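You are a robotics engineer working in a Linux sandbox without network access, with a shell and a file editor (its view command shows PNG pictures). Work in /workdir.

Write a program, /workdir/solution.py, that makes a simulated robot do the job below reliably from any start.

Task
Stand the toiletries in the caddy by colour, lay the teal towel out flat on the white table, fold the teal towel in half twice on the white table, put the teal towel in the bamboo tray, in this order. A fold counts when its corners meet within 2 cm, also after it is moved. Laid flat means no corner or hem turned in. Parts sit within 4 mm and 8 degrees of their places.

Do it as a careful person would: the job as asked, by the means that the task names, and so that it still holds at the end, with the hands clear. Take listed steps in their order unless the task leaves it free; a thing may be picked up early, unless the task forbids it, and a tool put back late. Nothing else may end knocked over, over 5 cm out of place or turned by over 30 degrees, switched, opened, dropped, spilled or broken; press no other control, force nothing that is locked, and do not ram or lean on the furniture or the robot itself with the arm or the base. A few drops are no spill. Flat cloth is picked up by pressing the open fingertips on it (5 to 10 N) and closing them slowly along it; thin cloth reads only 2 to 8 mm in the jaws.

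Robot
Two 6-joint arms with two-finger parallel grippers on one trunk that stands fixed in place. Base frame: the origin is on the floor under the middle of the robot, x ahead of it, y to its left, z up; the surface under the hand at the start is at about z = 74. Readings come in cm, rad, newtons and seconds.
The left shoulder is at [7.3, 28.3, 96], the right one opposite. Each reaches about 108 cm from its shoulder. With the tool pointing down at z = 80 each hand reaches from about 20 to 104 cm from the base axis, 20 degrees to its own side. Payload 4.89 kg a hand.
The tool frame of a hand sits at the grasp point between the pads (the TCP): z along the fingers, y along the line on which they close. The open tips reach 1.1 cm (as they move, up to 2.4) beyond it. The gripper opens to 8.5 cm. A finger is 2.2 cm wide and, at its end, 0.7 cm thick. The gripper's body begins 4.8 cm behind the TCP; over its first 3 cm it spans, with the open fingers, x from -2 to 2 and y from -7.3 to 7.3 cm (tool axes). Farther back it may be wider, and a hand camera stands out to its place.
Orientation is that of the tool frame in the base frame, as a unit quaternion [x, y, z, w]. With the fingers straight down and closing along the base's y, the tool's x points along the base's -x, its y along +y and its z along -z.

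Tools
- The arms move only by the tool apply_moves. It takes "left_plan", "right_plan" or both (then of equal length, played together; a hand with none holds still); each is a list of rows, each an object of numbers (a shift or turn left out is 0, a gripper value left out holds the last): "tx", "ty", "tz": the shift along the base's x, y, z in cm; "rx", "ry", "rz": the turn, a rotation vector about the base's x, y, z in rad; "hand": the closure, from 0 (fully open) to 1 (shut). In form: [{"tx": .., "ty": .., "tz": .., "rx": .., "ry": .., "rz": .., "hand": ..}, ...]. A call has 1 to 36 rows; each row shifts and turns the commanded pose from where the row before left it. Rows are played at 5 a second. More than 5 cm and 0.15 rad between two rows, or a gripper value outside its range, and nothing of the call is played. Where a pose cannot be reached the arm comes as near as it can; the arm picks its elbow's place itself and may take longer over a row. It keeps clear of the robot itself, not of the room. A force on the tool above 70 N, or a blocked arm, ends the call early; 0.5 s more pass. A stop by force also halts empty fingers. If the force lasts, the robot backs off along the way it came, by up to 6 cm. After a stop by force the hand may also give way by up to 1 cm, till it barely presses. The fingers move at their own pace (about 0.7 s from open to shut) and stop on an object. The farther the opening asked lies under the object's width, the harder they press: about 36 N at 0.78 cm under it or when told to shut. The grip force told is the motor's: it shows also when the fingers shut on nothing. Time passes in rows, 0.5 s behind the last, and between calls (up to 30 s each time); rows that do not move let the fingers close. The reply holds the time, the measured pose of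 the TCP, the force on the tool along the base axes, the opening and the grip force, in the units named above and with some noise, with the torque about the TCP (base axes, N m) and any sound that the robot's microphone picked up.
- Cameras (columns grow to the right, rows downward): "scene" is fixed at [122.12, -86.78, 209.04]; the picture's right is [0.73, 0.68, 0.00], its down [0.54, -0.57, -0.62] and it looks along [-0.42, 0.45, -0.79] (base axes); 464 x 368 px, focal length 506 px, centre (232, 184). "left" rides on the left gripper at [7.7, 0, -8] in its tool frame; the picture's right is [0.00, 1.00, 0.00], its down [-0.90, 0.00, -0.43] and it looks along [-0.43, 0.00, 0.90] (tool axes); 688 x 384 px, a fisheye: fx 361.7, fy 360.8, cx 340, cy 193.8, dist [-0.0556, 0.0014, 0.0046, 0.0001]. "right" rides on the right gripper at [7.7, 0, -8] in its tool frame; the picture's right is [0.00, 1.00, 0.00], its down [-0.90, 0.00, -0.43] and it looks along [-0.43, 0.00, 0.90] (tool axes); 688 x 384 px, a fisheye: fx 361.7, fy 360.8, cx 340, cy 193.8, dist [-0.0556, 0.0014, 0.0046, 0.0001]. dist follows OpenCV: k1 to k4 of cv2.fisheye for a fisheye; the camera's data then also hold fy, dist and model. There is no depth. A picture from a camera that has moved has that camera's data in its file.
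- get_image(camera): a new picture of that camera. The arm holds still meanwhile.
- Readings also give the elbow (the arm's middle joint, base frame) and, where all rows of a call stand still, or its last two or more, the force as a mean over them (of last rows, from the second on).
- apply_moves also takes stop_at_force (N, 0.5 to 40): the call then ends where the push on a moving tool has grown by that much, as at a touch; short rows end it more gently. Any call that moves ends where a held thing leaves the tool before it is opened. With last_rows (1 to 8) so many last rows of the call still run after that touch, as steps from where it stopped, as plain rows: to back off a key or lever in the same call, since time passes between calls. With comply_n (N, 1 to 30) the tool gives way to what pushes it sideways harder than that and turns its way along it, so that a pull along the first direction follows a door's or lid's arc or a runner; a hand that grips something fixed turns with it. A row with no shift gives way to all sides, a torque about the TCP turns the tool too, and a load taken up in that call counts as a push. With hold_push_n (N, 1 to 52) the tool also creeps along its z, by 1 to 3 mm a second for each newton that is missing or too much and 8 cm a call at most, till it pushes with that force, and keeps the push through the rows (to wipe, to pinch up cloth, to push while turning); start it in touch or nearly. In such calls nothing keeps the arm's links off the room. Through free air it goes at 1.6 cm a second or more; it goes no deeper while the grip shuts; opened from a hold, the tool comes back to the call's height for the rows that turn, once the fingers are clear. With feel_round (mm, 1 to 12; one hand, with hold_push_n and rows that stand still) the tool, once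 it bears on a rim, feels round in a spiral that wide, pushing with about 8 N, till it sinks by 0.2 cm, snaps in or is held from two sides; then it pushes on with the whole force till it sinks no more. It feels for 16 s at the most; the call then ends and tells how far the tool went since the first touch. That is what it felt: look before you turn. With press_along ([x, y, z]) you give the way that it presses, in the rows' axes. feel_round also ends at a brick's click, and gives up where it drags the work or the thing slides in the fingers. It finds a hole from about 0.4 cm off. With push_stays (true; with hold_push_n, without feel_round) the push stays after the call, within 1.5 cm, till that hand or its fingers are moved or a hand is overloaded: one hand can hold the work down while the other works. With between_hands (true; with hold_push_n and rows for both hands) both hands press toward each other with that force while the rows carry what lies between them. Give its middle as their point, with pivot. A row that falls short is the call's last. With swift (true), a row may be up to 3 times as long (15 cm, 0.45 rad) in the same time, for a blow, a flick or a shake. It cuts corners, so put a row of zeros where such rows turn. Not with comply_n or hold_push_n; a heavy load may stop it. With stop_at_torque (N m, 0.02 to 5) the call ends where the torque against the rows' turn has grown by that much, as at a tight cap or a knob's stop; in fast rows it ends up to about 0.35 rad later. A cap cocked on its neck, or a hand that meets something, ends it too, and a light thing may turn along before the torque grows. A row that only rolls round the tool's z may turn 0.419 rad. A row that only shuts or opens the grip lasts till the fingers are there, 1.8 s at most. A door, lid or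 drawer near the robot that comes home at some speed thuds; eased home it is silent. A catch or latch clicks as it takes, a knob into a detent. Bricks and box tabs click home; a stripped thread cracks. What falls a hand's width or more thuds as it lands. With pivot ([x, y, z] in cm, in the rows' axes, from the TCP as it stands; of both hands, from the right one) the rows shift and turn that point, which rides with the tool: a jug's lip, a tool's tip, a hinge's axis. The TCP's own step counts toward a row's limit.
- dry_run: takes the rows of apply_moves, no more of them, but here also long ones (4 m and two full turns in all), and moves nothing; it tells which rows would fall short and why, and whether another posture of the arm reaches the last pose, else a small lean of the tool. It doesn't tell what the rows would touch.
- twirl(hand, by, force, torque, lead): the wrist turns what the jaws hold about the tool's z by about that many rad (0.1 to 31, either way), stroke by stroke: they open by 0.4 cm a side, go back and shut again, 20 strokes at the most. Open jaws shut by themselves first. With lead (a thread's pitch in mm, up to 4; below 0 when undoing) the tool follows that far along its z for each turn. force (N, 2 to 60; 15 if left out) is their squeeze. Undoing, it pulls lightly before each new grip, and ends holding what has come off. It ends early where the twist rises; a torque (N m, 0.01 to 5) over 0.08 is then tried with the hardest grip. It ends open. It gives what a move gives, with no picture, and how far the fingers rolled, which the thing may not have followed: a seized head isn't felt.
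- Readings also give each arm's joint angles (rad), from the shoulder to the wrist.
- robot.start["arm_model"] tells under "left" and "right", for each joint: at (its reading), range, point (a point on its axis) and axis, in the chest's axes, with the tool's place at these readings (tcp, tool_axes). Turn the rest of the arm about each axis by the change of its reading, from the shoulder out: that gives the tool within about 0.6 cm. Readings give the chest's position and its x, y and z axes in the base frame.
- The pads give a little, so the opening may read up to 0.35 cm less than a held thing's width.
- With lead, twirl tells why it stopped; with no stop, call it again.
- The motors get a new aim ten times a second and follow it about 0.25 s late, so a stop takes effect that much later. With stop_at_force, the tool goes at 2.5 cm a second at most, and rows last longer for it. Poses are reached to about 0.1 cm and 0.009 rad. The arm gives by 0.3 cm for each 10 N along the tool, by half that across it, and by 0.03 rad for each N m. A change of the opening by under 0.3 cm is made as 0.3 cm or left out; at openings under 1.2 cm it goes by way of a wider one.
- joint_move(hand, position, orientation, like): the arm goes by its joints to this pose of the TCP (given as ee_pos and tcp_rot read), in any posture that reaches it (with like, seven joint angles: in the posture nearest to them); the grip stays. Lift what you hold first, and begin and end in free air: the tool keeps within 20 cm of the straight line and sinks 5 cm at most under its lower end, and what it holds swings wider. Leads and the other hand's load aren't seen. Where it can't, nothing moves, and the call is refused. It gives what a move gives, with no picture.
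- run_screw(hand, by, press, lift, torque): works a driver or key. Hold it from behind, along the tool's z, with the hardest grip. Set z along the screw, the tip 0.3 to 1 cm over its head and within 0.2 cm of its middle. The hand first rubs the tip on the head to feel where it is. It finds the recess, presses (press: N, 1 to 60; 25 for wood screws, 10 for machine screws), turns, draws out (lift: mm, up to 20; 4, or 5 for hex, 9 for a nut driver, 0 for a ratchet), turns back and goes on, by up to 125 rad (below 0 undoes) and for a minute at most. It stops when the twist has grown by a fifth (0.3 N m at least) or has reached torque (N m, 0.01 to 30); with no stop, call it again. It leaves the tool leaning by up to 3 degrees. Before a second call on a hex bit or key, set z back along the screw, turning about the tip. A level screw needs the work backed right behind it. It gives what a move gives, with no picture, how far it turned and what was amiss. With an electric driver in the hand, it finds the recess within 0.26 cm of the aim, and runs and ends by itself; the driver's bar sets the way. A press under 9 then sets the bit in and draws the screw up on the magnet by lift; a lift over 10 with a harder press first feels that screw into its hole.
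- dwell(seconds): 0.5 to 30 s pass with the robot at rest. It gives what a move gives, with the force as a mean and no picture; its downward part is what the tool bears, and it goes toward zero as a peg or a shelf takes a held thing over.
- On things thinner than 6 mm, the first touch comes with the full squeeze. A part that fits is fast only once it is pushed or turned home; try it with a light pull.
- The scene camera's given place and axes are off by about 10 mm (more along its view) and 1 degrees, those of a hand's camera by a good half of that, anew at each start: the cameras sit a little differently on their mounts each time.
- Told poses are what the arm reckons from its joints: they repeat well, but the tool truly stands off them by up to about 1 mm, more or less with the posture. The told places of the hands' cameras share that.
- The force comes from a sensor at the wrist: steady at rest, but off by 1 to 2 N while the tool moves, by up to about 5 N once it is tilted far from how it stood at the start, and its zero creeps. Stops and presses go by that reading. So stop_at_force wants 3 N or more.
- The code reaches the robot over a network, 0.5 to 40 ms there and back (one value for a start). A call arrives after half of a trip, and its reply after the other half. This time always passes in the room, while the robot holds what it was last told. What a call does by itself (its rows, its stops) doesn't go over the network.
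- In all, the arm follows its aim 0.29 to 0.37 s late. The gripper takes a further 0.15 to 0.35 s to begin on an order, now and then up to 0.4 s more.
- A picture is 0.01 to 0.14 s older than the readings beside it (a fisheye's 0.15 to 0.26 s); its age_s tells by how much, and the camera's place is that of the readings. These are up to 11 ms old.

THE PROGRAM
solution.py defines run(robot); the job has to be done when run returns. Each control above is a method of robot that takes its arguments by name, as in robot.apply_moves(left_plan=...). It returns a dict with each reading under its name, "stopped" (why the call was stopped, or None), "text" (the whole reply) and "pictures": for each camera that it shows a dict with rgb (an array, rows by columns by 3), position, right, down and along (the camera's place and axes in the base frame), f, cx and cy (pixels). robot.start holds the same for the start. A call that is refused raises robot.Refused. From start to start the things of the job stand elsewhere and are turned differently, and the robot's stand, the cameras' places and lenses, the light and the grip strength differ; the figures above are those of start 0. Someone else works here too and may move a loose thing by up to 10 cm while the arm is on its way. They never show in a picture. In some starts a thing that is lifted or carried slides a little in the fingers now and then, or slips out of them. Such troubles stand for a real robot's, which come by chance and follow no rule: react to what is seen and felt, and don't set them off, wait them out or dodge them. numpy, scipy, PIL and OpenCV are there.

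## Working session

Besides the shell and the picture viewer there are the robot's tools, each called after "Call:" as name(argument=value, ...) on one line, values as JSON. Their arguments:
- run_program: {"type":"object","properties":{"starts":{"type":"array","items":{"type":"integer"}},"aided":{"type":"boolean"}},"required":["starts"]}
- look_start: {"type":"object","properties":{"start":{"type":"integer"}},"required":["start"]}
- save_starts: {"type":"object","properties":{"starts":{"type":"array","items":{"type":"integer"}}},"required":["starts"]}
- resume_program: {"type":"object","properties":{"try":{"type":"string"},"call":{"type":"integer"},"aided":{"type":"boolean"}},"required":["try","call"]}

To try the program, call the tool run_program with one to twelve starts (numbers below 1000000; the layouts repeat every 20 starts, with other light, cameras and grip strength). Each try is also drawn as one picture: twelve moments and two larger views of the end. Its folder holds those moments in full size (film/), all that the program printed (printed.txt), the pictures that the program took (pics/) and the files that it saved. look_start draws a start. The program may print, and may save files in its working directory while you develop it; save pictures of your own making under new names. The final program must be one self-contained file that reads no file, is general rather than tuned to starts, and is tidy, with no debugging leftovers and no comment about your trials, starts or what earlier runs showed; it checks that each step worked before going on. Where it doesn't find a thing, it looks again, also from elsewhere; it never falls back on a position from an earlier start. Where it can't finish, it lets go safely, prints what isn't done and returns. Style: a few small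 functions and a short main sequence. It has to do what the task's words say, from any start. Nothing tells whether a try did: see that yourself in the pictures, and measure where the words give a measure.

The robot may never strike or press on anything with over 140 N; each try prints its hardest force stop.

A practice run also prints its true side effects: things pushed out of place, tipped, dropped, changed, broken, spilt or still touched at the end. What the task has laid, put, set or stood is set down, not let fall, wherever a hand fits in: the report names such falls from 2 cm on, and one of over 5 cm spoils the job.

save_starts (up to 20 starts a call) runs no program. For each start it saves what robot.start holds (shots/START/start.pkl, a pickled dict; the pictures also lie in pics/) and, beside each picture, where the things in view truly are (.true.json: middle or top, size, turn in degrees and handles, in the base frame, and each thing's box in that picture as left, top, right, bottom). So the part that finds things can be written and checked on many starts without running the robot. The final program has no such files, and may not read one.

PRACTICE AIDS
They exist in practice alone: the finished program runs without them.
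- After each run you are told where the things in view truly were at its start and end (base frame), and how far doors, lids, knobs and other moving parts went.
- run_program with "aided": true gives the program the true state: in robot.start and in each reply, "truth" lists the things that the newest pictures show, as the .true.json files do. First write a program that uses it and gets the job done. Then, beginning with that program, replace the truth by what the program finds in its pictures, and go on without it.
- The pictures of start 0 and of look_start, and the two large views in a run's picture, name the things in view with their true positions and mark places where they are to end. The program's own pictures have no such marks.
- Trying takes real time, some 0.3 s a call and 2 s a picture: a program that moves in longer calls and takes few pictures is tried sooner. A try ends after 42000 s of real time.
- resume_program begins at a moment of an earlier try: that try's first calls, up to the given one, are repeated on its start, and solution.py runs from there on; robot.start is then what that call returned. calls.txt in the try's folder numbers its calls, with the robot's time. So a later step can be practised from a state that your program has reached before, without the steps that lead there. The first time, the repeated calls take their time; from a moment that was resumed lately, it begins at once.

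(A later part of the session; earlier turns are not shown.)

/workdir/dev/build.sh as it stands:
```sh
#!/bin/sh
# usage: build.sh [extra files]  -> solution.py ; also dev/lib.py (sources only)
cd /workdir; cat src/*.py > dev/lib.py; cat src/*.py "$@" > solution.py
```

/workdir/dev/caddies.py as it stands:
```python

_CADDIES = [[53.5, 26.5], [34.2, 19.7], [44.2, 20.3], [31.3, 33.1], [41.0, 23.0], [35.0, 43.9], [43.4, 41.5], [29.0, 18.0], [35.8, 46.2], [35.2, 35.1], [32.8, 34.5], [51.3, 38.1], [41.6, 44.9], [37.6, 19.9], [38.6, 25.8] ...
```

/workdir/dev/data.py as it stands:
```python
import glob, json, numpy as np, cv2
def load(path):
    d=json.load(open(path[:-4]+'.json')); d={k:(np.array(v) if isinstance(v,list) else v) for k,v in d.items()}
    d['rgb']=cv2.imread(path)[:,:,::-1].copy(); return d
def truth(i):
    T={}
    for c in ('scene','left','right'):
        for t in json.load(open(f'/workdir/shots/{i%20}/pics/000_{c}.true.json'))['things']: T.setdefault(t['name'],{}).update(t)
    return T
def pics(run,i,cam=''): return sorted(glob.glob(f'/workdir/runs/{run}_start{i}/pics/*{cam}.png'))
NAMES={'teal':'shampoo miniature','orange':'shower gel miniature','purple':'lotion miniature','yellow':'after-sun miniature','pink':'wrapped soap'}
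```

```bash
cd /workdir && grep -v both runs/047_start94/log.txt | cut -c1-180; echo; grep -v both runs/048_start98/log.txt | cut -c1-180
```

```text
13/590 pink lies [-0.03 -0.07 -0.  ] tilt90 gap -0.65 [47.09 29.93 74.82 -1.76 -0.4   0.  ] [60.   15.   77.4  -1.5   1.17  0.  ]
13/590    clear [1.35 1.08] [46.59 29.96 76.1  -0.26  0.    0.  ]
31/624 pink lies [-0.04 -0.09 -0.  ] tilt90 gap 1.52 [49.38 28.71 74.82 -1.76 -0.4   0.  ] [65.   15.   77.4  -1.5   1.17  0.  ]
35/632    over 0.67 [-0.08 -0.15 -0.  ] tilt90
37/638    grip 4.81 4.8
39/643    carried [1 1 1 1 1 1 1 1 1 1 1 1 1 1 1] 4.81 [65.04 15.01 79.37 -1.5   1.17  0.  ]
58/672 pink [-0.01  0.    0.  ] gap 1.6 [65.09 14.8  78.2   1.7   0.    0.  ] [37.21 15.9  79.    1.43  0.    0.  ] 4.8
62/678    over 0.71 [0.01 0.   0.  ]
64/685    grip 2.2 2.2
70/696    over 0.5 [-0.01 -0.08  0.  ]
72/702    grip 4.81 4.8
74/708    carried [1 1 1 1 1 1 1 1 1 1 1 1 1 1 6 6 6 6 6 6] 4.81 [37.1  15.9  84.36  1.43  0.    0.  ]
77/710    look 2.6 [47]
77/710    caddy 47 [ 0.01  0.01 -0.39]
80/720    down -2.82 (array([ 0.01, -0.11,  0.8 ]), 0, 179.0)
87/730    caddy 79 [-0.05 -0.05 -0.36]
87/730    seated [1. 1. 1. 1. 1. 1. 1. 1. 1. 1. 1. 1. 1. 1. 1. 1. 1. 1.] [-0.1   0.03  0.  ] -0.3 0.68 (array([ 0.01, -0.11,  0.8 ]), 0, 179.0)
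90/734 wall 173

13/624 yellow lies [-0.05  0.11 -0.  ] tilt90 gap -1.04 [43.55 22.08 75.14 -0.08  0.8   0.  ] [65.   15.   77.4   1.   -0.77  0.  ]
13/624    clear [0.58 0.58] [44.35 22.51 76.4  -1.57  0.    0.  ]
31/660 yellow lies [-0.08  0.06 -0.  ] tilt90 gap -0.44 [43.13 20.94 74.98 -0.1   0.6   0.  ] [65.   15.   77.4   1.   -0.97  0.  ]
31/660    clear [1.09 1.4 ] [43.92 21.36 76.4   1.57  0.    0.  ]
49/695 yellow lies [-0.06 -0.02 -0.  ] tilt90 gap 0.98 [42.55 18.86 74.98 -0.1   0.6   0.  ] [65.   15.   77.4   1.   -0.97  0.  ]
53/700    over 0.78 [-0.01 -0.01 -0.  ] tilt90
55/706    grip 2.76 2.8
57/709 !! stopped stopped in row 10 (left hand): the held thing left the tool; the commanded pose is now the measured one
57/709    carried [13 13  6  1  1  1  1  1  1  1  1  1  1  1  1  1  1  1  1  1  1  1  1] 2.04 [42.63 18.83 88.67 -0.1   0.58 -0.01]
83/737 yellow lies [-0.1   0.04 -0.  ] tilt90 gap 0.54 [41.41 19.03 75.14 -0.11  0.8   0.  ] [65.   15.   77.4   1.   -0.77  0.  ]
87/742    over 0.71 [-0.1   0.08 -0.  ] tilt90
89/749    grip 2.76 2.8
91/750 !! stopped stopped in row 6 (left hand): the held thing left the tool; the commanded pose is now the measured one
91/750    carried [6 6 6 1 1 1 1 1 1 1 1 1 1 1 1 1 1 1 1 1 1 1 1 1] 1.76 [41.44 19.01 82.89 -0.11  0.8   0.  ]
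117/779 yellow lies [-0.07 -0.03 -0.  ] tilt90 gap 0.7 [41.24 18.86 74.98 -0.12  0.6   0.  ] [65.   15.   77.4   1.   -0.97  0.  ]
121/784    over 0.81 [ 0.01 -0.04 -0.  ] tilt90
123/791    grip 2.76 2.8
125/794 !! stopped stopped in row 14 (left hand): the held thing left the tool; the commanded pose is now the measured one
125/794    carried [6 6 6 1 1 1 1 1 1 1 1 1 1 1 1 1 1 1 1 1 1 1 1 1] 1.96 [41.22 12.87 79.51 -0.12  0.59  0.  ]
151/823 yellow lies [-0.15  0.01 -0.  ] tilt90 gap 1.6 [40.66 15.4  75.14 -0.11  0.8   0.  ] [65.   15.   77.4   1.   -0.77  0.  ]
155/828    over 0.69 [-0.12  0.01 -0.  ] tilt90
157/835    grip 2.76 2.8
159/840    carried [1 1 1 1 1 1 1 1 1 1 1 1 1 1 1 1 1 1] 2.76 [64.99 15.02 79.49  1.   -0.77 -0.  ]
178/864 yellow [0.04 0.02 0.  ] gap 1.6 [64.94 14.82 78.2  -1.31  0.    0.  ] [45.39 42.3  79.   -1.31  0.    0.  ] 2.8
182/868    over 0.66 [ 0.04 -0.03  0.  ]
184/875    grip 2.76 2.8
186/882    carried [1 1 1 1 1 1 1 1 1 1 1 1 1 1 1 1 1 1 1 1 1 6 6 6 6 6 6] 2.76 [45.35 42.27 84.4  -1.31  0.    0.  ]
189/884    look 2.6 [40]
189/884    caddy 40 [-0.03  0.02  0.07]
192/894    down -2.83 (array([-0.  ,  0.09,  0.8 ]), 0, '')
199/909    caddy 74 [ 0.02 -0.01  0.02]
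199/909    seated [-1.  -0.5  0.6  1.   1.   1.   1.   1.   1.   0.9 -0.  -0.9 -1.  -1.  -1.  -0.9  0.3  1. ] [-0.36  0.02  0.  ] 0.27 0.33 (array([-0.1 ,  0.09,  0.8 ]), 0, '')
202/916 wall 309
```

```bash
cd /workdir && cat > dev/nodebug.py <<'E'
def DEBUG(*a, **k): pass
E
sh dev/build.sh dev/caddies.py dev/head.py dev/track.py dev/nodebug.py dev/dbg.py && python3 -c "import solution" && cp -r src dev/src_049
```

```text
(no output)
```

Call:
run_program(starts=[100,101,102,103,104,105,106,107,108,109,110,111], aided=true)

```text
start 100: the program ran to its end; ended at 1036 s after 583 calls; force stops 0; side effects: none; picture: runs/049_start100/film.png
truly, at the start (base frame, cm): caddy middle [53.5, 26.5, 75.8], turned -87.0 degrees; shampoo miniature middle [44.2, 26.5, 79.0], turned -8.0 degrees; shower gel miniature middle [38.0, 17.0, 78.6], turned -147.0 degrees; lotion miniature middle [75.9, 38.1, 78.4], turned -94.0 degrees; after-sun miniature middle [61.9, 33.8, 78.2], turned 87.0 degrees; wrapped soap middle [68.6, 44.4, 77.3], turned 148.0 degrees; teal towel middle [53.4, -20.9, 76.0], its own corners [[47.6, -11.0, 74.5], [45.4, -21.9, 74.6], [45.0, -33.8, 74.7], [49.4, -13.0, 79.0]], 28% lying open; white table top [70.0, -10.0, 74.0], turned -90.0 degrees; bamboo tray top [55.0, -47.5, 74.5], turned -90.0 degrees; round vase middle [95.0, 35.0, 81.6], turned -90.0 degrees; bamboo tray middle [55.0, -47.5, 75.2], turned -90.0 degrees
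truly, at the end (base frame, cm): caddy middle [53.5, 26.5, 75.8], turned -87.0 degrees; shampoo miniature middle [53.0, 36.6, 79.8], turned -21.0 degrees; shower gel miniature middle [53.3, 31.5, 79.4], turned -146.0 degrees; lotion miniature middle [53.5, 26.4, 79.2], turned -94.0 degrees; after-sun miniature middle [53.8, 21.5, 79.0], turned 87.0 degrees; wrapped soap middle [54.1, 16.6, 78.1], turned -87.0 degrees; teal towel middle [55.4, -46.7, 75.7], its own corners [[66.3, -52.1, 75.9], [65.7, -52.0, 76.6], [65.2, -52.5, 74.8], [66.0, -52.5, 75.4]], 26% lying open; white table top [70.0, -10.0, 74.0], turned -90.0 degrees; bamboo tray top [55.0, -47.5, 74.5], turned -90.0 degrees; bamboo tray middle [55.0, -47.5, 75.2], turned -90.0 degrees

start 101: the program ran to its end; ended at 1853 s after 973 calls; force stops 0; side effects: none; picture: runs/049_start101/film.png
truly, at the start (base frame, cm): caddy middle [34.2, 19.7, 75.8], turned -91.0 degrees; shampoo miniature middle [64.4, 23.7, 79.0], turned 173.0 degrees; shower gel miniature middle [54.0, 11.5, 78.6], turned -138.0 degrees; lotion miniature middle [48.0, 21.2, 78.4], turned 62.0 degrees; after-sun miniature middle [63.2, 41.1, 78.2], turned 49.0 degrees; wrapped soap middle [54.4, 24.6, 77.3], turned 26.0 degrees; teal towel middle [36.4, -13.0, 75.9], its own corners [[33.9, -2.1, 74.5], [28.9, -11.0, 74.5], [25.1, -24.7, 74.6], [38.5, -4.5, 80.1]], 29% lying open; white table top [55.0, -10.0, 74.0], turned -90.0 degrees; bamboo tray top [40.0, -47.5, 74.5], turned -90.0 degrees; round vase middle [80.0, 35.0, 81.6], turned -90.0 degrees
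truly, at the end (base frame, cm): caddy middle [34.2, 19.7, 75.8], turned -91.0 degrees; shampoo miniature middle [34.3, 29.7, 79.8], turned 178.0 degrees; shower gel miniature middle [34.2, 24.8, 79.4], turned -77.0 degrees; lotion miniature middle [34.2, 19.7, 79.2], turned 62.0 degrees; after-sun miniature middle [34.1, 14.8, 79.0], turned -56.0 degrees; wrapped soap middle [34.1, 9.7, 78.1], turned 89.0 degrees; teal towel middle [40.1, -47.7, 75.7], its own corners [[49.8, -54.3, 75.3], [49.7, -53.9, 74.8], [49.7, -54.5, 76.8], [50.6, -54.1, 75.8]], 27% lying open; white table top [55.0, -10.0, 74.0], turned -90.0 degrees; bamboo tray top [40.0, -47.5, 74.5], turned -90.0 degrees; bamboo tray middle [40.0, -47.5, 75.2], turned -90.0 degrees

start 102: the program ran to its end; ended at 790 s after 471 calls; force stops 0; side effects: none; picture: runs/049_start102/film.png
truly, at the start (base frame, cm): caddy middle [44.2, 20.3, 75.8], turned 98.0 degrees; shampoo miniature middle [65.4, 16.1, 79.0], turned -45.0 degrees; shower gel miniature middle [70.0, 40.9, 78.6], turned 157.0 degrees; lotion miniature middle [46.0, 39.8, 78.4], turned 160.0 degrees; after-sun miniature middle [63.5, 31.2, 78.2], turned -31.0 degrees; wrapped soap middle [69.6, 24.4, 77.3], turned 23.0 degrees; teal towel middle [48.5, -7.3, 76.1], its own corners [[44.6, 4.2, 74.6], [40.4, -5.2, 74.6], [39.0, -21.0, 74.3], [48.9, 1.2, 80.0]], 27% lying open; white table top [65.0, -5.0, 74.0], turned -90.0 degrees; bamboo tray top [50.0, -42.5, 74.5], turned -90.0 degrees; bamboo tray middle [50.0, -42.5, 75.2], turned -90.0 degrees; round vase middle [90.0, 40.0, 81.6], turned -90.0 degrees
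truly, at the end (base frame, cm): caddy middle [44.2, 20.2, 75.8], turned 98.0 degrees; shampoo miniature middle [45.6, 10.4, 79.8], turned -45.0 degrees; shower gel miniature middle [45.0, 15.2, 79.4], turned 158.0 degrees; lotion miniature middle [44.2, 20.1, 79.2], turned 160.0 degrees; after-sun miniature middle [43.5, 25.2, 79.0], turned -31.0 degrees; wrapped soap middle [42.8, 30.2, 78.1], turned 98.0 degrees; teal towel middle [50.3, -40.9, 75.7], its own corners [[59.4, -33.0, 75.4], [59.0, -33.4, 74.8], [59.1, -33.4, 76.5], [59.7, -33.2, 75.9]], 26% lying open; white table top [65.0, -5.0, 74.0], turned -90.0 degrees; bamboo tray top [50.0, -42.5, 74.5], turned -90.0 degrees; bamboo tray middle [50.0, -42.5, 75.2], turned -90.0 degrees

start 103: the program ran to its end; ended at 2623 s after 1417 calls; force stops 0; side effects: none; picture: runs/049_start103/film.png
truly, at the start (base frame, cm): caddy middle [31.3, 33.1, 75.8], turned -94.0 degrees; shampoo miniature middle [39.9, 31.1, 79.0], turned 78.0 degrees; shower gel miniature middle [39.6, 21.0, 78.6], turned -76.0 degrees; lotion miniature middle [44.7, 41.4, 78.4], turned 16.0 degrees; after-sun miniature middle [60.2, 23.8, 78.2], turned -50.0 degrees; wrapped soap middle [46.5, 34.1, 77.3], turned 143.0 degrees; teal towel middle [36.4, -10.7, 76.0], its own corners [[33.3, 0.6, 74.5], [28.5, -8.8, 74.7], [24.1, -21.8, 74.7], [37.1, -2.4, 79.8]], 30% lying open; white table top [55.0, -5.0, 74.0], turned -90.0 degrees; bamboo tray top [40.0, -42.5, 74.5], turned -90.0 degrees; round vase middle [80.0, 40.0, 81.6], turned -90.0 degrees
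truly, at the end (base frame, cm): caddy middle [31.3, 33.1, 75.8], turned -95.0 degrees; shampoo miniature middle [32.1, 43.2, 79.8], turned 138.0 degrees; shower gel miniature middle [31.7, 38.2, 79.4], turned -16.0 degrees; lotion miniature middle [31.4, 33.2, 79.2], turned 75.0 degrees; after-sun miniature middle [30.9, 28.1, 79.0], turned -50.0 degrees; wrapped soap middle [30.5, 23.2, 78.1], turned 86.0 degrees; teal towel middle [40.3, -41.8, 75.7], its own corners [[51.3, -46.9, 76.0], [50.3, -47.2, 76.6], [50.5, -47.3, 74.8], [50.9, -47.3, 75.5]], 26% lying open; white table top [55.0, -5.0, 74.0], turned -90.0 degrees; bamboo tray top [40.0, -42.5, 74.5], turned -90.0 degrees; bamboo tray middle [40.0, -42.5, 75.2], turned -90.0 degrees

start 104: the program ran to its end; ended at 1533 s after 878 calls; force stops 0; side effects: none; picture: runs/049_start104/film.png
truly, at the start (base frame, cm): caddy middle [41.0, 23.0, 75.8], turned -84.0 degrees; shampoo miniature middle [50.6, 24.9, 79.0], turned 84.0 degrees; shower gel miniature middle [69.5, 36.3, 78.6], turned -133.0 degrees; lotion miniature middle [51.5, 35.2, 78.4], turned -39.0 degrees; after-sun miniature middle [59.5, 21.6, 78.2], turned -32.0 degrees; wrapped soap middle [51.9, 12.2, 77.3], turned -174.0 degrees; teal towel middle [47.0, -18.6, 76.1], its own corners [[42.8, -7.1, 74.6], [38.8, -16.7, 74.7], [35.0, -29.1, 74.3], [47.4, -10.4, 80.0]], 28% lying open; white table top [65.0, -10.0, 74.0], turned -90.0 degrees; bamboo tray top [50.0, -47.5, 74.5], turned -90.0 degrees; bamboo tray middle [50.0, -47.5, 75.2], turned -90.0 degrees
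truly, at the end (base frame, cm): caddy middle [41.0, 23.0, 75.8], turned -84.0 degrees; shampoo miniature middle [39.9, 33.0, 79.8], turned 84.0 degrees; shower gel miniature middle [40.4, 27.9, 79.4], turned -133.0 degrees; lotion miniature middle [40.9, 22.9, 79.2], turned -40.0 degrees; after-sun miniature middle [41.3, 18.1, 79.0], turned -32.0 degrees; wrapped soap middle [42.0, 13.1, 78.1], turned -84.0 degrees; teal towel middle [50.3, -47.6, 75.7], its own corners [[59.8, -54.7, 75.3], [59.9, -54.2, 74.8], [59.0, -54.5, 76.7], [60.4, -54.4, 76.1]], 27% lying open; white table top [65.0, -10.0, 74.0], turned -90.0 degrees; bamboo tray top [50.0, -47.5, 74.5], turned -90.0 degrees; bamboo tray middle [50.0, -47.5, 75.2], turned -90.0 degrees

start 105: the program ran to its end; ended at 1092 s after 611 calls; force stops 0; side effects: none; picture: runs/049_start105/film.png
truly, at the start (base frame, cm): caddy middle [35.0, 43.9, 75.8], turned 94.0 degrees; shampoo miniature middle [67.6, 22.5, 79.0], turned 2.0 degrees; shower gel miniature middle [46.1, 42.3, 78.6], turned 76.0 degrees; lotion miniature middle [68.8, 33.3, 78.4], turned 47.0 degrees; after-sun miniature middle [34.2, 21.8, 78.2], turned -118.0 degrees; wrapped soap middle [50.1, 28.1, 77.3], turned -76.0 degrees; teal towel middle [42.5, 1.6, 76.1], its own corners [[38.6, 12.2, 74.6], [34.6, 2.1, 74.4], [31.9, -9.2, 74.7], [44.8, 8.0, 78.4]], 28% lying open; white table top [60.0, 0.0, 74.0], turned -90.0 degrees; bamboo tray top [45.0, -37.5, 74.5], turned -90.0 degrees
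truly, at the end (base frame, cm): caddy middle [35.0, 43.9, 75.8], turned 94.0 degrees; shampoo miniature middle [35.7, 34.0, 79.8], turned 1.0 degrees; shower gel miniature middle [35.4, 38.9, 79.4], turned 76.0 degrees; lotion miniature middle [35.0, 43.9, 79.2], turned 43.0 degrees; after-sun miniature middle [34.7, 48.9, 79.0], turned -117.0 degrees; wrapped soap middle [34.3, 53.8, 78.1], turned -86.0 degrees; teal towel middle [45.7, -37.9, 75.7], its own corners [[55.1, -45.0, 75.3], [55.1, -44.7, 74.8], [54.7, -45.3, 76.8], [55.2, -45.4, 75.8]], 26% lying open; white table top [60.0, 0.0, 74.0], turned -90.0 degrees; bamboo tray top [45.0, -37.5, 74.5], turned -90.0 degrees; bamboo tray middle [45.0, -37.5, 75.2], turned -90.0 degrees

start 106: the program ran to its end; ended at 1044 s after 578 calls; force stops 0; side effects: none; picture: runs/049_start106/film.png
truly, at the start (base frame, cm): caddy middle [43.4, 41.5, 75.8], turned -6.0 degrees; shampoo miniature middle [71.9, 42.3, 79.0], turned -62.0 degrees; shower gel miniature middle [57.1, 26.4, 78.6], turned 105.0 degrees; lotion miniature middle [35.6, 30.7, 78.4], turned -48.0 degrees; after-sun miniature middle [76.3, 34.6, 78.2], turned -32.0 degrees; wrapped soap middle [63.1, 17.7, 77.3], turned 137.0 degrees; teal towel middle [46.4, -9.3, 76.2], its own corners [[40.9, 0.5, 74.6], [38.8, -10.2, 74.5], [37.9, -21.4, 74.6], [47.3, -2.7, 79.8]], 26% lying open; white table top [60.0, 0.0, 74.0], turned -90.0 degrees; bamboo tray top [45.0, -37.5, 74.5], turned -90.0 degrees; bamboo tray middle [45.0, -37.5, 75.2], turned -90.0 degrees; round vase middle [85.0, 45.0, 81.6], turned -90.0 degrees
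truly, at the end (base frame, cm): caddy middle [43.4, 41.5, 75.8], turned -6.0 degrees; shampoo miniature middle [33.5, 42.6, 79.8], turned -62.0 degrees; shower gel miniature middle [38.3, 42.1, 79.4], turned 105.0 degrees; lotion miniature middle [43.5, 41.5, 79.2], turned -48.0 degrees; after-sun miniature middle [48.4, 40.9, 79.0], turned -32.0 degrees; wrapped soap middle [53.3, 40.3, 78.1], turned 174.0 degrees; teal towel middle [45.0, -37.4, 75.7], its own corners [[54.0, -44.3, 74.8], [54.5, -44.3, 75.3], [55.4, -44.1, 75.8], [54.9, -43.3, 77.2]], 26% lying open; white table top [60.0, 0.0, 74.0], turned -90.0 degrees; bamboo tray top [45.0, -37.5, 74.5], turned -90.0 degrees; bamboo tray middle [45.0, -37.5, 75.2], turned -90.0 degrees

start 107: the program ran to its end; ended at 733 s after 421 calls; force stops 0; side effects: none; picture: runs/049_start107/film.png
truly, at the start (base frame, cm): caddy middle [29.0, 18.0, 75.8], turned -79.0 degrees; shampoo miniature middle [42.7, 16.0, 79.0], turned -145.0 degrees; shower gel miniature middle [60.9, 14.6, 78.6], turned 176.0 degrees; lotion miniature middle [54.1, 32.6, 78.4], turned -131.0 degrees; after-sun miniature middle [45.1, 48.3, 78.2], turned -141.0 degrees; wrapped soap middle [67.1, 38.8, 77.3], turned -115.0 degrees; teal towel middle [42.8, -8.0, 76.1], its own corners [[38.9, 2.6, 74.6], [35.0, -7.4, 74.5], [31.5, -17.1, 74.5], [41.9, 0.3, 80.9]], 27% lying open; white table top [55.0, -5.0, 74.0], turned -90.0 degrees; bamboo tray top [40.0, -42.5, 74.5], turned -90.0 degrees; round vase middle [80.0, 40.0, 81.6], turned -90.0 degrees; bamboo tray middle [40.0, -42.5, 75.2], turned -90.0 degrees
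truly, at the end (base frame, cm): caddy middle [29.0, 18.0, 75.8], turned -79.0 degrees; shampoo miniature middle [26.9, 27.8, 79.8], turned -146.0 degrees; shower gel miniature middle [28.0, 23.0, 79.4], turned 176.0 degrees; lotion miniature middle [29.0, 18.0, 79.2], turned -131.0 degrees; after-sun miniature middle [30.0, 13.1, 79.0], turned -141.0 degrees; wrapped soap middle [31.0, 8.3, 78.1], turned -79.0 degrees; teal towel middle [40.5, -42.6, 75.7], its own corners [[50.1, -49.7, 75.3], [50.1, -48.9, 74.8], [49.7, -49.2, 76.7], [50.7, -49.5, 75.8]], 26% lying open; white table top [55.0, -5.0, 74.0], turned -90.0 degrees; bamboo tray top [40.0, -42.5, 74.5], turned -90.0 degrees; bamboo tray middle [40.0, -42.5, 75.2], turned -90.0 degrees

start 108: the program ran to its end; ended at 781 s after 429 calls; force stops 0; side effects: none; picture: runs/049_start108/film.png
truly, at the start (base frame, cm): caddy middle [35.8, 46.2, 75.8], turned 89.0 degrees; shampoo miniature middle [56.0, 31.4, 79.0], turned -55.0 degrees; shower gel miniature middle [67.6, 38.9, 78.6], turned 170.0 degrees; lotion miniature middle [56.3, 41.3, 78.4], turned 75.0 degrees; after-sun miniature middle [56.5, 21.2, 78.2], turned 27.0 degrees; wrapped soap middle [62.9, 25.0, 77.3], turned 135.0 degrees; teal towel middle [43.8, -6.0, 75.9], its own corners [[42.8, 5.7, 74.6], [36.5, -2.3, 74.8], [29.6, -15.5, 74.4], [46.7, 2.1, 79.3]], 30% lying open; white table top [60.0, 0.0, 74.0], turned -90.0 degrees; bamboo tray top [45.0, -37.5, 74.5], turned -90.0 degrees; round vase middle [85.0, 45.0, 81.6], turned -90.0 degrees
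truly, at the end (base frame, cm): caddy middle [35.8, 46.2, 75.8], turned 89.0 degrees; shampoo miniature middle [35.6, 36.1, 79.8], turned -55.0 degrees; shower gel miniature middle [35.7, 41.2, 79.4], turned -130.0 degrees; lotion miniature middle [35.8, 46.2, 79.2], turned 135.0 degrees; after-sun miniature middle [36.0, 51.2, 79.0], turned 27.0 degrees; wrapped soap middle [36.1, 56.2, 78.1], turned -91.0 degrees; teal towel middle [44.9, -36.9, 75.7], its own corners [[55.1, -30.2, 76.0], [54.2, -30.3, 77.1], [54.5, -30.6, 74.8], [54.9, -30.4, 75.4]], 26% lying open; white table top [60.0, 0.0, 74.0], turned -90.0 degrees; bamboo tray top [45.0, -37.5, 74.5], turned -90.0 degrees; bamboo tray middle [45.0, -37.5, 75.2], turned -90.0 degrees

start 109: the program ran to its end; ended at 796 s after 452 calls; force stops 0; side effects: none; picture: runs/049_start109/film.png
truly, at the start (base frame, cm): caddy middle [35.2, 35.1, 75.8], turned 106.0 degrees; shampoo miniature middle [63.5, 26.8, 79.0], turned -115.0 degrees; shower gel miniature middle [47.3, 28.2, 78.6], turned -176.0 degrees; lotion miniature middle [65.3, 3.9, 78.4], turned -140.0 degrees; after-sun miniature middle [42.8, 18.2, 78.2], turned -154.0 degrees; wrapped soap middle [63.3, 33.5, 77.3], turned -149.0 degrees; teal towel middle [46.4, -16.4, 76.1], its own corners [[43.0, -6.1, 74.5], [38.8, -16.0, 74.4], [35.8, -27.0, 74.7], [47.7, -9.1, 79.5]], 27% lying open; white table top [60.0, -10.0, 74.0], turned -90.0 degrees; bamboo tray top [45.0, -47.5, 74.5], turned -90.0 degrees; round vase middle [85.0, 35.0, 81.6], turned -90.0 degrees
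truly, at the end (base frame, cm): caddy middle [35.2, 35.1, 75.8], turned 106.0 degrees; shampoo miniature middle [38.0, 25.5, 79.8], turned -115.0 degrees; shower gel miniature middle [36.6, 30.3, 79.4], turned -175.0 degrees; lotion miniature middle [35.1, 35.2, 79.2], turned -139.0 degrees; after-sun miniature middle [33.8, 39.8, 79.0], turned -153.0 degrees; wrapped soap middle [32.4, 44.6, 78.1], turned -73.0 degrees; teal towel middle [45.8, -46.8, 75.7], its own corners [[56.5, -52.5, 75.9], [55.7, -52.3, 76.8], [55.9, -52.6, 74.8], [56.2, -53.0, 75.4]], 26% lying open; white table top [60.0, -10.0, 74.0], turned -90.0 degrees; bamboo tray top [45.0, -47.5, 74.5], turned -90.0 degrees; bamboo tray middle [45.0, -47.5, 75.2], turned -90.0 degrees

start 110: the program ran to its end; ended at 1129 s after 644 calls; force stops 0; side effects: none; picture: runs/049_start110/film.png
truly, at the start (base frame, cm): caddy middle [32.8, 34.5, 75.8], turned -57.0 degrees; shampoo miniature middle [49.3, 25.9, 79.0], turned 122.0 degrees; shower gel miniature middle [60.6, 50.1, 78.6], turned 114.0 degrees; lotion miniature middle [60.3, 26.2, 78.4], turned 161.0 degrees; after-sun miniature middle [46.0, 46.9, 78.2], turned -12.0 degrees; wrapped soap middle [51.9, 41.5, 77.3], turned 118.0 degrees; teal towel middle [41.7, -12.1, 76.2], its own corners [[33.9, -3.4, 74.5], [34.6, -14.9, 74.3], [37.7, -26.2, 76.3], [36.6, -3.6, 78.3]], 28% lying open; white table top [55.0, 0.0, 74.0], turned -90.0 degrees; bamboo tray top [40.0, -37.5, 74.5], turned -90.0 degrees; round vase middle [80.0, 45.0, 81.6], turned -90.0 degrees
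truly, at the end (base frame, cm): caddy middle [32.8, 34.5, 75.8], turned -57.0 degrees; shampoo miniature middle [27.3, 42.9, 79.8], turned 121.0 degrees; shower gel miniature middle [30.0, 38.7, 79.4], turned 115.0 degrees; lotion miniature middle [32.8, 34.5, 79.2], turned 179.0 degrees; after-sun miniature middle [35.4, 30.4, 79.0], turned -12.0 degrees; wrapped soap middle [38.2, 26.1, 78.1], turned 123.0 degrees; teal towel middle [40.0, -36.2, 75.7], its own corners [[51.0, -41.1, 75.9], [50.1, -41.5, 76.7], [50.5, -41.9, 74.8], [50.7, -41.7, 75.4]], 26% lying open; white table top [55.0, 0.0, 74.0], turned -90.0 degrees; bamboo tray top [40.0, -37.5, 74.5], turned -90.0 degrees; bamboo tray middle [40.0, -37.5, 75.2], turned -90.0 degrees

start 111: the program ran to its end; ended at 766 s after 429 calls; force stops 0; side effects: none; picture: runs/049_start111/film.png
truly, at the start (base frame, cm): caddy middle [51.3, 38.1, 75.8], turned -1.0 degrees; shampoo miniature middle [61.9, 16.0, 79.0], turned -43.0 degrees; shower gel miniature middle [37.5, 20.9, 78.6], turned 82.0 degrees; lotion miniature middle [48.3, 48.9, 78.4], turned -52.0 degrees; after-sun miniature middle [76.3, 20.7, 78.2], turned -132.0 degrees; wrapped soap middle [80.5, 28.3, 77.3], turned 108.0 degrees; teal towel middle [49.0, -15.5, 76.2], its own corners [[43.5, -5.3, 74.5], [41.3, -16.5, 74.4], [41.2, -29.1, 74.6], [47.7, -8.2, 76.8]], 28% lying open; white table top [65.0, -5.0, 74.0], turned -90.0 degrees; bamboo tray top [50.0, -42.5, 74.5], turned -90.0 degrees; round vase middle [90.0, 40.0, 81.6], turned -90.0 degrees; bamboo tray middle [50.0, -42.5, 75.2], turned -90.0 degrees
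truly, at the end (base frame, cm): caddy middle [51.3, 38.1, 75.8], turned -1.0 degrees; shampoo miniature middle [41.3, 38.3, 79.8], turned -43.0 degrees; shower gel miniature middle [46.3, 38.2, 79.4], turned 82.0 degrees; lotion miniature middle [51.4, 38.1, 79.2], turned -126.0 degrees; after-sun miniature middle [56.3, 38.0, 79.0], turned -133.0 degrees; wrapped soap middle [61.3, 37.8, 78.1], turned 178.0 degrees; teal towel middle [50.5, -41.6, 75.7], its own corners [[61.1, -47.6, 75.3], [60.8, -47.5, 74.8], [60.4, -47.3, 76.7], [61.3, -46.9, 76.1]], 26% lying open; white table top [65.0, -5.0, 74.0], turned -90.0 degrees; bamboo tray top [50.0, -42.5, 74.5], turned -90.0 degrees; bamboo tray middle [50.0, -42.5, 75.2], turned -90.0 degrees
```

```bash
cd /workdir; for s in 100 101 102 103 104 105 106 107 108 109 110 111; do echo "== $s slips $(awk '/ cloth /{exit} /left the tool/{c++} END{print c+0}' runs/049_start$s/log.txt) lies $(grep -c ' lies ' runs/049_start$s/log.txt) spreads $(grep -c SEEN runs/049_start$s/log.txt)"; grep -e "[123]done" -e TROUBLE -e CHECK runs/049_start$s/log.txt | sed 's/{.*//' | awk '/CHECK/{printf " C%s", $3; next} /TROUBLE/{printf " T:%s %s %s", $(NF-2),$(NF-1),$NF; next} {printf "\n%s", $0}' | sed 's/\[\[0.0, -*0.0, //'; echo; done | cut -c1-170
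```

```text
== 100 slips 0 lies 0 spreads 9

322/568 1done 0.3], [0.5, 0.0, 1.4], [-0.4, -41.3, 0.8], [-0.7, -39.7, 2.2]] 0.52 76.4  C1.68 C0.17
352/617 2done 0.3], [0.0, 0.6, 0.9], [0.2, 0.1, 1.4], [0.7, -0.4, 1.8]] 0.26 77.7  C1.72 T:do not meet
490/891 1done 0.3], [0.4, 0.6, 1.6], [-0.6, -41.5, 0.7], [0.3, -40.3, 1.6]] 0.52 76.2  C1.34 C0.13
520/942 2done 0.3], [0.6, 0.6, 0.9], [0.9, 0.3, 1.5], [0.6, -0.3, 2.2]] 0.26 77.5  C0.9
550/1004 3done 0.8], [0.8, -0.0, 1.4], [1.1, -0.4, 1.9], [0.5, -0.5, 2.6]] 0.26 77.7  C0.62
== 101 slips 0 lies 0 spreads 21

345/659 1done 0.3], [-1.1, 0.5, 0.8], [-0.5, -41.6, 0.3], [0.3, -39.9, 1.6]] 0.53 76.4  C1.95 C1.29
375/707 2done 0.3], [0.6, -1.0, 0.8], [0.8, 0.3, 1.1], [0.6, -0.2, 2.6]] 0.27 78.3  C1.51
409/771 3done 0.8], [1.1, -1.7, 1.3], [1.2, -0.5, 1.6], [0.0, -0.5, 3.0]] 0.26 79.0  C1.45 T:do not meet
616/1185 1done 0.3], [-1.3, 0.0, 2.7], [-0.6, -41.1, 0.3], [-1.9, -38.9, 2.2]] 0.52 76.7  C2.59 T:do not meet
880/1714 1done 0.3], [0.5, 0.4, 0.9], [0.4, -41.4, 0.3], [0.1, -40.3, 2.1]] 0.52 76.3  C1.2 C0.09
910/1764 2done 0.3], [0.5, 0.4, 0.8], [1.1, 0.3, 1.3], [0.7, 0.2, 2.2]] 0.27 77.7  C0.88
944/1828 3done 0.8], [0.1, 0.4, 1.3], [0.9, 0.2, 1.8], [0.0, 0.6, 2.8]] 0.27 78.1  C1.19
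== 102 slips 0 lies 0 spreads 5

378/654 1done 0.3], [0.0, 0.2, 2.1], [-0.5, -41.1, 0.8], [-0.2, -39.9, 1.5]] 0.51 76.1  C1.06 C0.09
408/700 2done 0.3], [0.2, 0.4, 0.9], [0.2, 0.2, 1.4], [-0.5, -0.2, 2.0]] 0.25 78.2  C0.76
442/759 3done 0.8], [0.4, 0.4, 1.4], [0.7, 0.2, 1.9], [0.1, 0.0, 2.5]] 0.26 78.1  C0.58
== 103 slips 0 lies 0 spreads 33

310/563 1done 0.3], [-1.5, 0.4, 0.9], [-0.9, -41.7, 0.3], [-0.5, -40.4, 1.3]] 0.52 76.5  C1.32 C1.66
340/611 2done 0.3], [0.5, -1.4, 0.8], [0.8, -0.3, 1.2], [-0.1, -0.2, 2.4]] 0.27 78.5  C1.91 T:do not meet
582/1143 1done 0.3], [0.6, 0.3, 1.1], [0.1, -41.7, 0.3], [0.5, -40.6, 1.6]] 0.5 76.2  C1.19 C0.21
612/1192 2done 0.3], [0.4, 0.6, 0.9], [1.5, 0.2, 1.6], [0.3, -0.1, 2.2]] 0.27 78.0  C2.06 T:do not meet
804/1489 1done 0.3], [0.3, -0.0, 1.4], [-0.1, -41.7, 0.3], [0.6, -40.7, 1.4]] 0.51 76.2  C1.43 C0.17
834/1536 2done 0.3], [0.1, 0.3, 0.8], [1.2, -0.1, 1.5], [-0.6, -0.8, 2.5]] 0.26 77.9  C2.0 T:do not meet
995/1875 1done 0.3], [0.6, 0.6, 0.9], [-0.2, -41.7, 0.7], [0.1, -40.7, 1.7]] 0.51 76.2  C0.86 C0.13
1025/1924 2done 0.3], [0.7, 0.5, 0.8], [1.6, 0.3, 1.3], [1.0, 0.3, 1.9]] 0.27 77.6  C1.65
1063/1990 3done 0.8], [0.3, 0.3, 1.3], [1.6, -0.2, 1.9], [0.2, 0.5, 2.4]] 0.26 77.9  C1.75 T:do not meet
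1320/2486 1done 0.3], [0.3, 0.6, 1.5], [-0.1, -41.6, 0.3], [0.4, -40.5, 1.2]] 0.51 76.0  C1.35 C0.38
1350/2535 2done 0.3], [0.6, 0.4, 0.9], [1.2, 0.1, 1.6], [0.1, 0.3, 2.2]] 0.27 77.3  C1.31
1388/2599 3done 0.8], [0.4, -0.0, 1.5], [0.8, -0.4, 2.0], [-0.2, -0.1, 2.6]] 0.26 77.7  C1.35
== 104 slips 0 lies 0 spreads 17

367/653 1done 0.3], [0.5, 0.6, 1.4], [-0.6, -41.2, 0.4], [-0.6, -40.2, 1.8]] 0.5 76.1  C1.09 C0.19
397/702 2done 0.3], [0.5, 0.5, 0.8], [1.1, 0.2, 1.2], [0.5, -0.0, 2.1]] 0.26 77.8  C1.09
431/764 3done 0.8], [0.1, 0.6, 1.3], [0.6, 0.3, 1.8], [-0.9, 0.7, 2.5]] 0.27 78.1  C1.79 T:do not meet
579/1055 1done 0.3], [-26.1, -8.1, 0.3], [1.4, -41.5, 0.7], [-1.0, -40.4, 3.2]] 0.68 77.4  T:lie neatly folded T:the towel's edge
785/1401 1done 0.3], [0.6, 0.3, 0.9], [-0.3, -41.6, 0.3], [0.1, -40.3, 1.8]] 0.52 76.4  C1.18 C0.17
815/1448 2done 0.3], [0.3, 0.4, 0.8], [1.0, -0.1, 1.6], [-0.0, -0.4, 2.3]] 0.27 78.0  C1.44
849/1508 3done 0.8], [-0.1, 0.5, 1.3], [0.5, 0.2, 2.1], [-0.9, 0.3, 2.7]] 0.27 78.3  C1.45
== 105 slips 0 lies 0 spreads 10

349/620 1done 0.3], [0.5, 0.2, 1.2], [-0.2, -41.6, 0.3], [0.3, -40.7, 1.3]] 0.52 76.6  C1.21 C0.08
379/668 2done 0.3], [0.2, 0.6, 0.9], [1.5, 0.9, 1.2], [0.8, 0.6, 2.3]] 0.27 77.9  C1.76 T:do not meet
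514/946 1done 0.3], [0.3, -0.1, 0.9], [-0.3, -41.7, 0.3], [0.1, -40.0, 1.9]] 0.51 76.1  C1.57 C0.24
544/997 2done 0.3], [0.1, 0.3, 0.8], [0.2, 0.6, 1.3], [0.0, 0.2, 2.4]] 0.26 77.7  C1.1
578/1056 3done 0.8], [0.0, 0.3, 1.3], [0.1, 0.7, 1.8], [-0.4, 0.6, 2.8]] 0.26 77.9  C0.54
== 106 slips 0 lies 0 spreads 8

309/569 1done 0.3], [0.4, 0.2, 1.8], [-0.5, -41.6, 0.8], [-0.0, -40.7, 2.1]] 0.52 76.2  C1.14 C0.18
339/618 2done 0.3], [0.2, 0.7, 0.9], [0.3, 0.7, 1.5], [-0.4, 0.1, 2.1]] 0.26 77.6  C0.77
373/685 3done 0.8], [0.1, 0.0, 1.5], [0.3, -0.4, 2.0], [-1.0, -0.3, 2.6]] 0.26 77.9  C1.39 T:do not meet
485/909 1done 0.3], [0.0, 0.2, 1.5], [-0.7, -41.8, 0.3], [0.3, -40.3, 1.7]] 0.52 76.3  C2.04 C0.43
515/958 2done 0.3], [0.3, 0.1, 0.8], [1.3, -0.0, 1.3], [1.0, -1.0, 2.9]] 0.27 77.8  C1.33
549/1019 3done 0.8], [0.5, -0.0, 1.3], [1.4, -0.2, 1.8], [0.9, -1.0, 3.2]] 0.26 78.3  C1.09
== 107 slips 0 lies 0 spreads 4

323/592 1done 0.3], [1.1, 0.1, 0.9], [0.4, -41.8, 0.3], [1.1, -40.7, 1.6]] 0.51 76.2  C1.46 C0.27
354/644 2done 0.3], [0.2, 1.1, 0.7], [0.8, 1.0, 1.2], [0.1, 0.2, 2.7]] 0.27 77.9  C1.42
392/708 3done 0.8], [0.0, 0.8, 1.3], [0.6, 0.6, 1.8], [-0.4, 0.3, 2.7]] 0.26 78.1  C1.08
== 108 slips 0 lies 0 spreads 5

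336/638 1done 0.3], [0.2, 0.6, 1.5], [-0.4, -41.6, 0.3], [0.3, -40.4, 0.9]] 0.52 76.5  C1.53 C0.17
366/684 2done 0.3], [0.5, 0.4, 0.9], [0.6, 0.6, 1.4], [0.1, 0.4, 2.8]] 0.26 78.1  C0.74
400/751 3done 0.8], [0.4, 0.2, 1.4], [0.6, 0.4, 2.0], [-0.3, 0.3, 3.1]] 0.26 78.5  C1.02
== 109 slips 0 lies 0 spreads 5

354/644 1done 0.3], [0.6, 0.2, 1.6], [-0.4, -41.5, 0.3], [0.5, -40.0, 1.9]] 0.52 76.2  C1.97 C0.19
385/696 2done 0.3], [0.2, 0.7, 0.9], [0.4, 0.6, 1.5], [-0.0, -0.2, 2.4]] 0.26 77.5  C0.91
419/758 3done 0.8], [0.3, 0.4, 1.4], [0.6, -0.1, 1.9], [-0.2, -0.3, 2.8]] 0.26 77.8  C0.97
== 110 slips 1 lies 0 spreads 10

360/639 1done 0.3], [0.9, 0.4, 1.4], [-0.1, -41.7, 0.3], [0.8, -40.8, 1.6]] 0.52 76.4  C1.04 C0.12
391/688 2done 0.3], [0.5, 0.9, 0.8], [1.6, 0.3, 0.9], [0.9, -0.5, 2.7]] 0.26 78.1  C1.74 T:do not meet
551/993 1done 0.3], [0.1, 0.3, 1.5], [-0.1, -41.8, 0.3], [-0.2, -40.4, 1.9]] 0.52 76.0  C1.39 C0.19
581/1042 2done 0.3], [0.3, 0.1, 0.9], [0.6, -0.2, 1.4], [-0.3, -0.0, 2.4]] 0.27 77.9  C1.13
615/1104 3done 0.8], [0.2, -0.2, 1.4], [0.5, -0.8, 1.9], [-0.4, -0.4, 2.7]] 0.26 78.0  C1.29
== 111 slips 0 lies 0 spreads 5

336/625 1done 0.3], [0.5, 0.2, 0.9], [-0.3, -41.6, 0.3], [0.1, -40.1, 1.7]] 0.52 76.2  C1.64 C0.3
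366/674 2done 0.3], [0.1, 0.5, 0.8], [0.6, -0.1, 1.6], [0.4, -0.6, 2.4]] 0.26 77.8  C1.09
400/740 3done 0.8], [0.3, 0.1, 1.3], [0.5, -0.6, 2.1], [-0.4, -0.2, 2.7]] 0.26 78.1  C0.87
```

View /workdir/runs/049_start106/film.png

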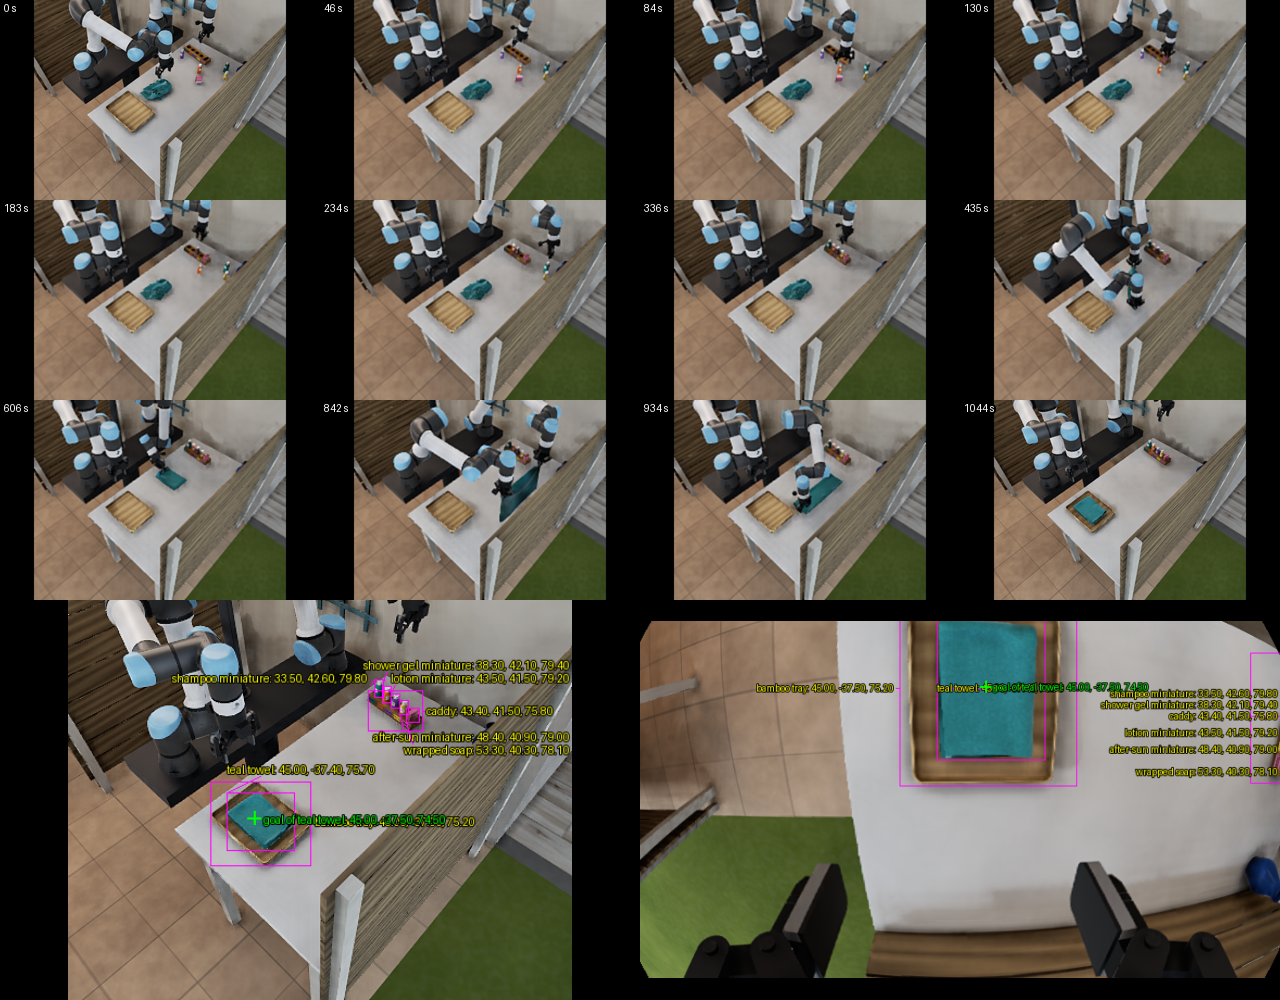

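```bash
cd /workdir && grep -n -i -e "def pat" -e "def press" -e "def flatten" -e "def smooth" -e "def stroke" -e "def iron" -r dev --include=*.py | head; ls runs | sed 's/_start.*//' | uniq -c | tr '\n' ' '; ls runs/049_start106; cat dev/mkres2.py; tail -n 45 runs/049_start108/calls.txt | head -30 | tr '\n' ';'; grep wall runs/049*/log.txt
```

```text
dev/main_x7.py:68:def stroke(arms, hand, poses, widths):
dev/src_043/c_view.py:179:    def pattern(xy):
dev/src_011/c_view.py:177:    def pattern(xy):
dev/src_049/c_view.py:179:    def pattern(xy):
dev/src_039/c_view.py:177:    def pattern(xy):
dev/src_015/c_view.py:177:    def pattern(xy):
dev/src_033/c_view.py:177:    def pattern(xy):
dev/src_031/c_view.py:177:    def pattern(xy):
dev/lib.py:559:    def pattern(xy):
dev/src_013/c_view.py:177:    def pattern(xy):
      1 003       1 004       3 005      12 006      12 007      10 008       1 009       1 010      12 011      12 012      12 013      12 014      12 015       1 016       1 017       1 018       1 019       1 020       1 021       1 022       1 023       1 024       1 025       1 026       1 027       1 028       1 029       1 030      12 031       1 032       1 033       1 034       1 035       1 036       1 037       1 038       1 039       1 040      12 041      12 042      12 043      12 044       1 045       1 046       1 047       1 048      12 049 calls.txt
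film
film.png
log.txt
pics
printed.txt
rec.jsonl
solution.py
v__1c315.pkz
v__1c321.pkz
v__1c491.pkz
v__1c497.pkz
v__2c345.pkz
v__2c521.pkz
v__3c379.pkz
v__3c555.pkz
import sys,re,numpy as np; sys.path.insert(0,'/workdir/dev')
from data import truth
run,s=sys.argv[1],int(sys.argv[2]); T=truth(s%20); m={}
for l in open(f'/workdir/runs/{run}_start{s}/log.txt'):
    if ' cal ' in l:
        a=[np.array(x.split(),float) for x in re.findall(r'\[([^\],]*)\]',l)[:2]]; m[l.split()[2]]=np.r_[a[0],np.radians(a[1])].round(4).tolist()
print(f'''
def resumed(robot):
    room = Room(); arms = Arms(robot, room); robot.get_image(camera='scene')
    tb = np.array({T['white table']['top'][:2]}); room.low, room.high = tb - [34, 59], tb + [34, 59]
    set_caddy(room, np.array({[*T['caddy']['centre'][:2],float(np.radians(T['caddy']['yaw']))]})); room.posts['vase'] = np.array([[*(tb + [25, 45]), 7, 89.5]])
    room.tray = np.r_[tb + [-15, -37.5], 0]; room.posts['tray'] = tray_posts(room.tray)
    for k in SIZES: remember(room, k, seat(room, k))
    arms.mount = {{h: np.array(v) for h, v in {m}.items()}}
    return arms
''')
385 723.4 s apply_moves;386 728.5 s apply_moves;387 733.8 s apply_moves;388 737.4 s apply_moves;389 739.2 s apply_moves;390 739.2 s dry_run;391 743.3 s apply_moves;392 744.7 s apply_moves;393 745.9 s dwell;394 745.9 s get_image;395 747.0 s dwell;396 747.0 s get_image;397 747.1 s dry_run;398 750.2 s apply_moves;399 751.3 s dwell;400 751.3 s get_image;401 751.6 s dry_run;402 753.5 s apply_moves;403 753.5 s dry_run;404 756.0 s apply_moves;405 757.1 s dwell;406 757.1 s get_image;407 757.3 s dry_run;408 763.3 s apply_moves;409 764.5 s dwell;410 764.5 s get_image;411 764.6 s dry_run;412 765.9 s apply_moves;413 767.0 s dwell;414 767.0 s get_image;runs/049_start100/log.txt:583/1036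 wall 2736
runs/049_start101/log.txt:973/1853 wall 4759
runs/049_start102/log.txt:471/790 wall 2028
runs/049_start103/log.txt:1417/2623 wall 6907
runs/049_start104/log.txt:878/1533 wall 3889
runs/049_start105/log.txt:611/1092 wall 2870
runs/049_start106/log.txt:578/1044 wall 2858
runs/049_start107/log.txt:421/733 wall 1843
runs/049_start108/log.txt:429/781 wall 2054
runs/049_start109/log.txt:452/796 wall 2012
runs/049_start110/log.txt:644/1129 wall 2937
runs/049_start111/log.txt:429/766 wall 2030
```

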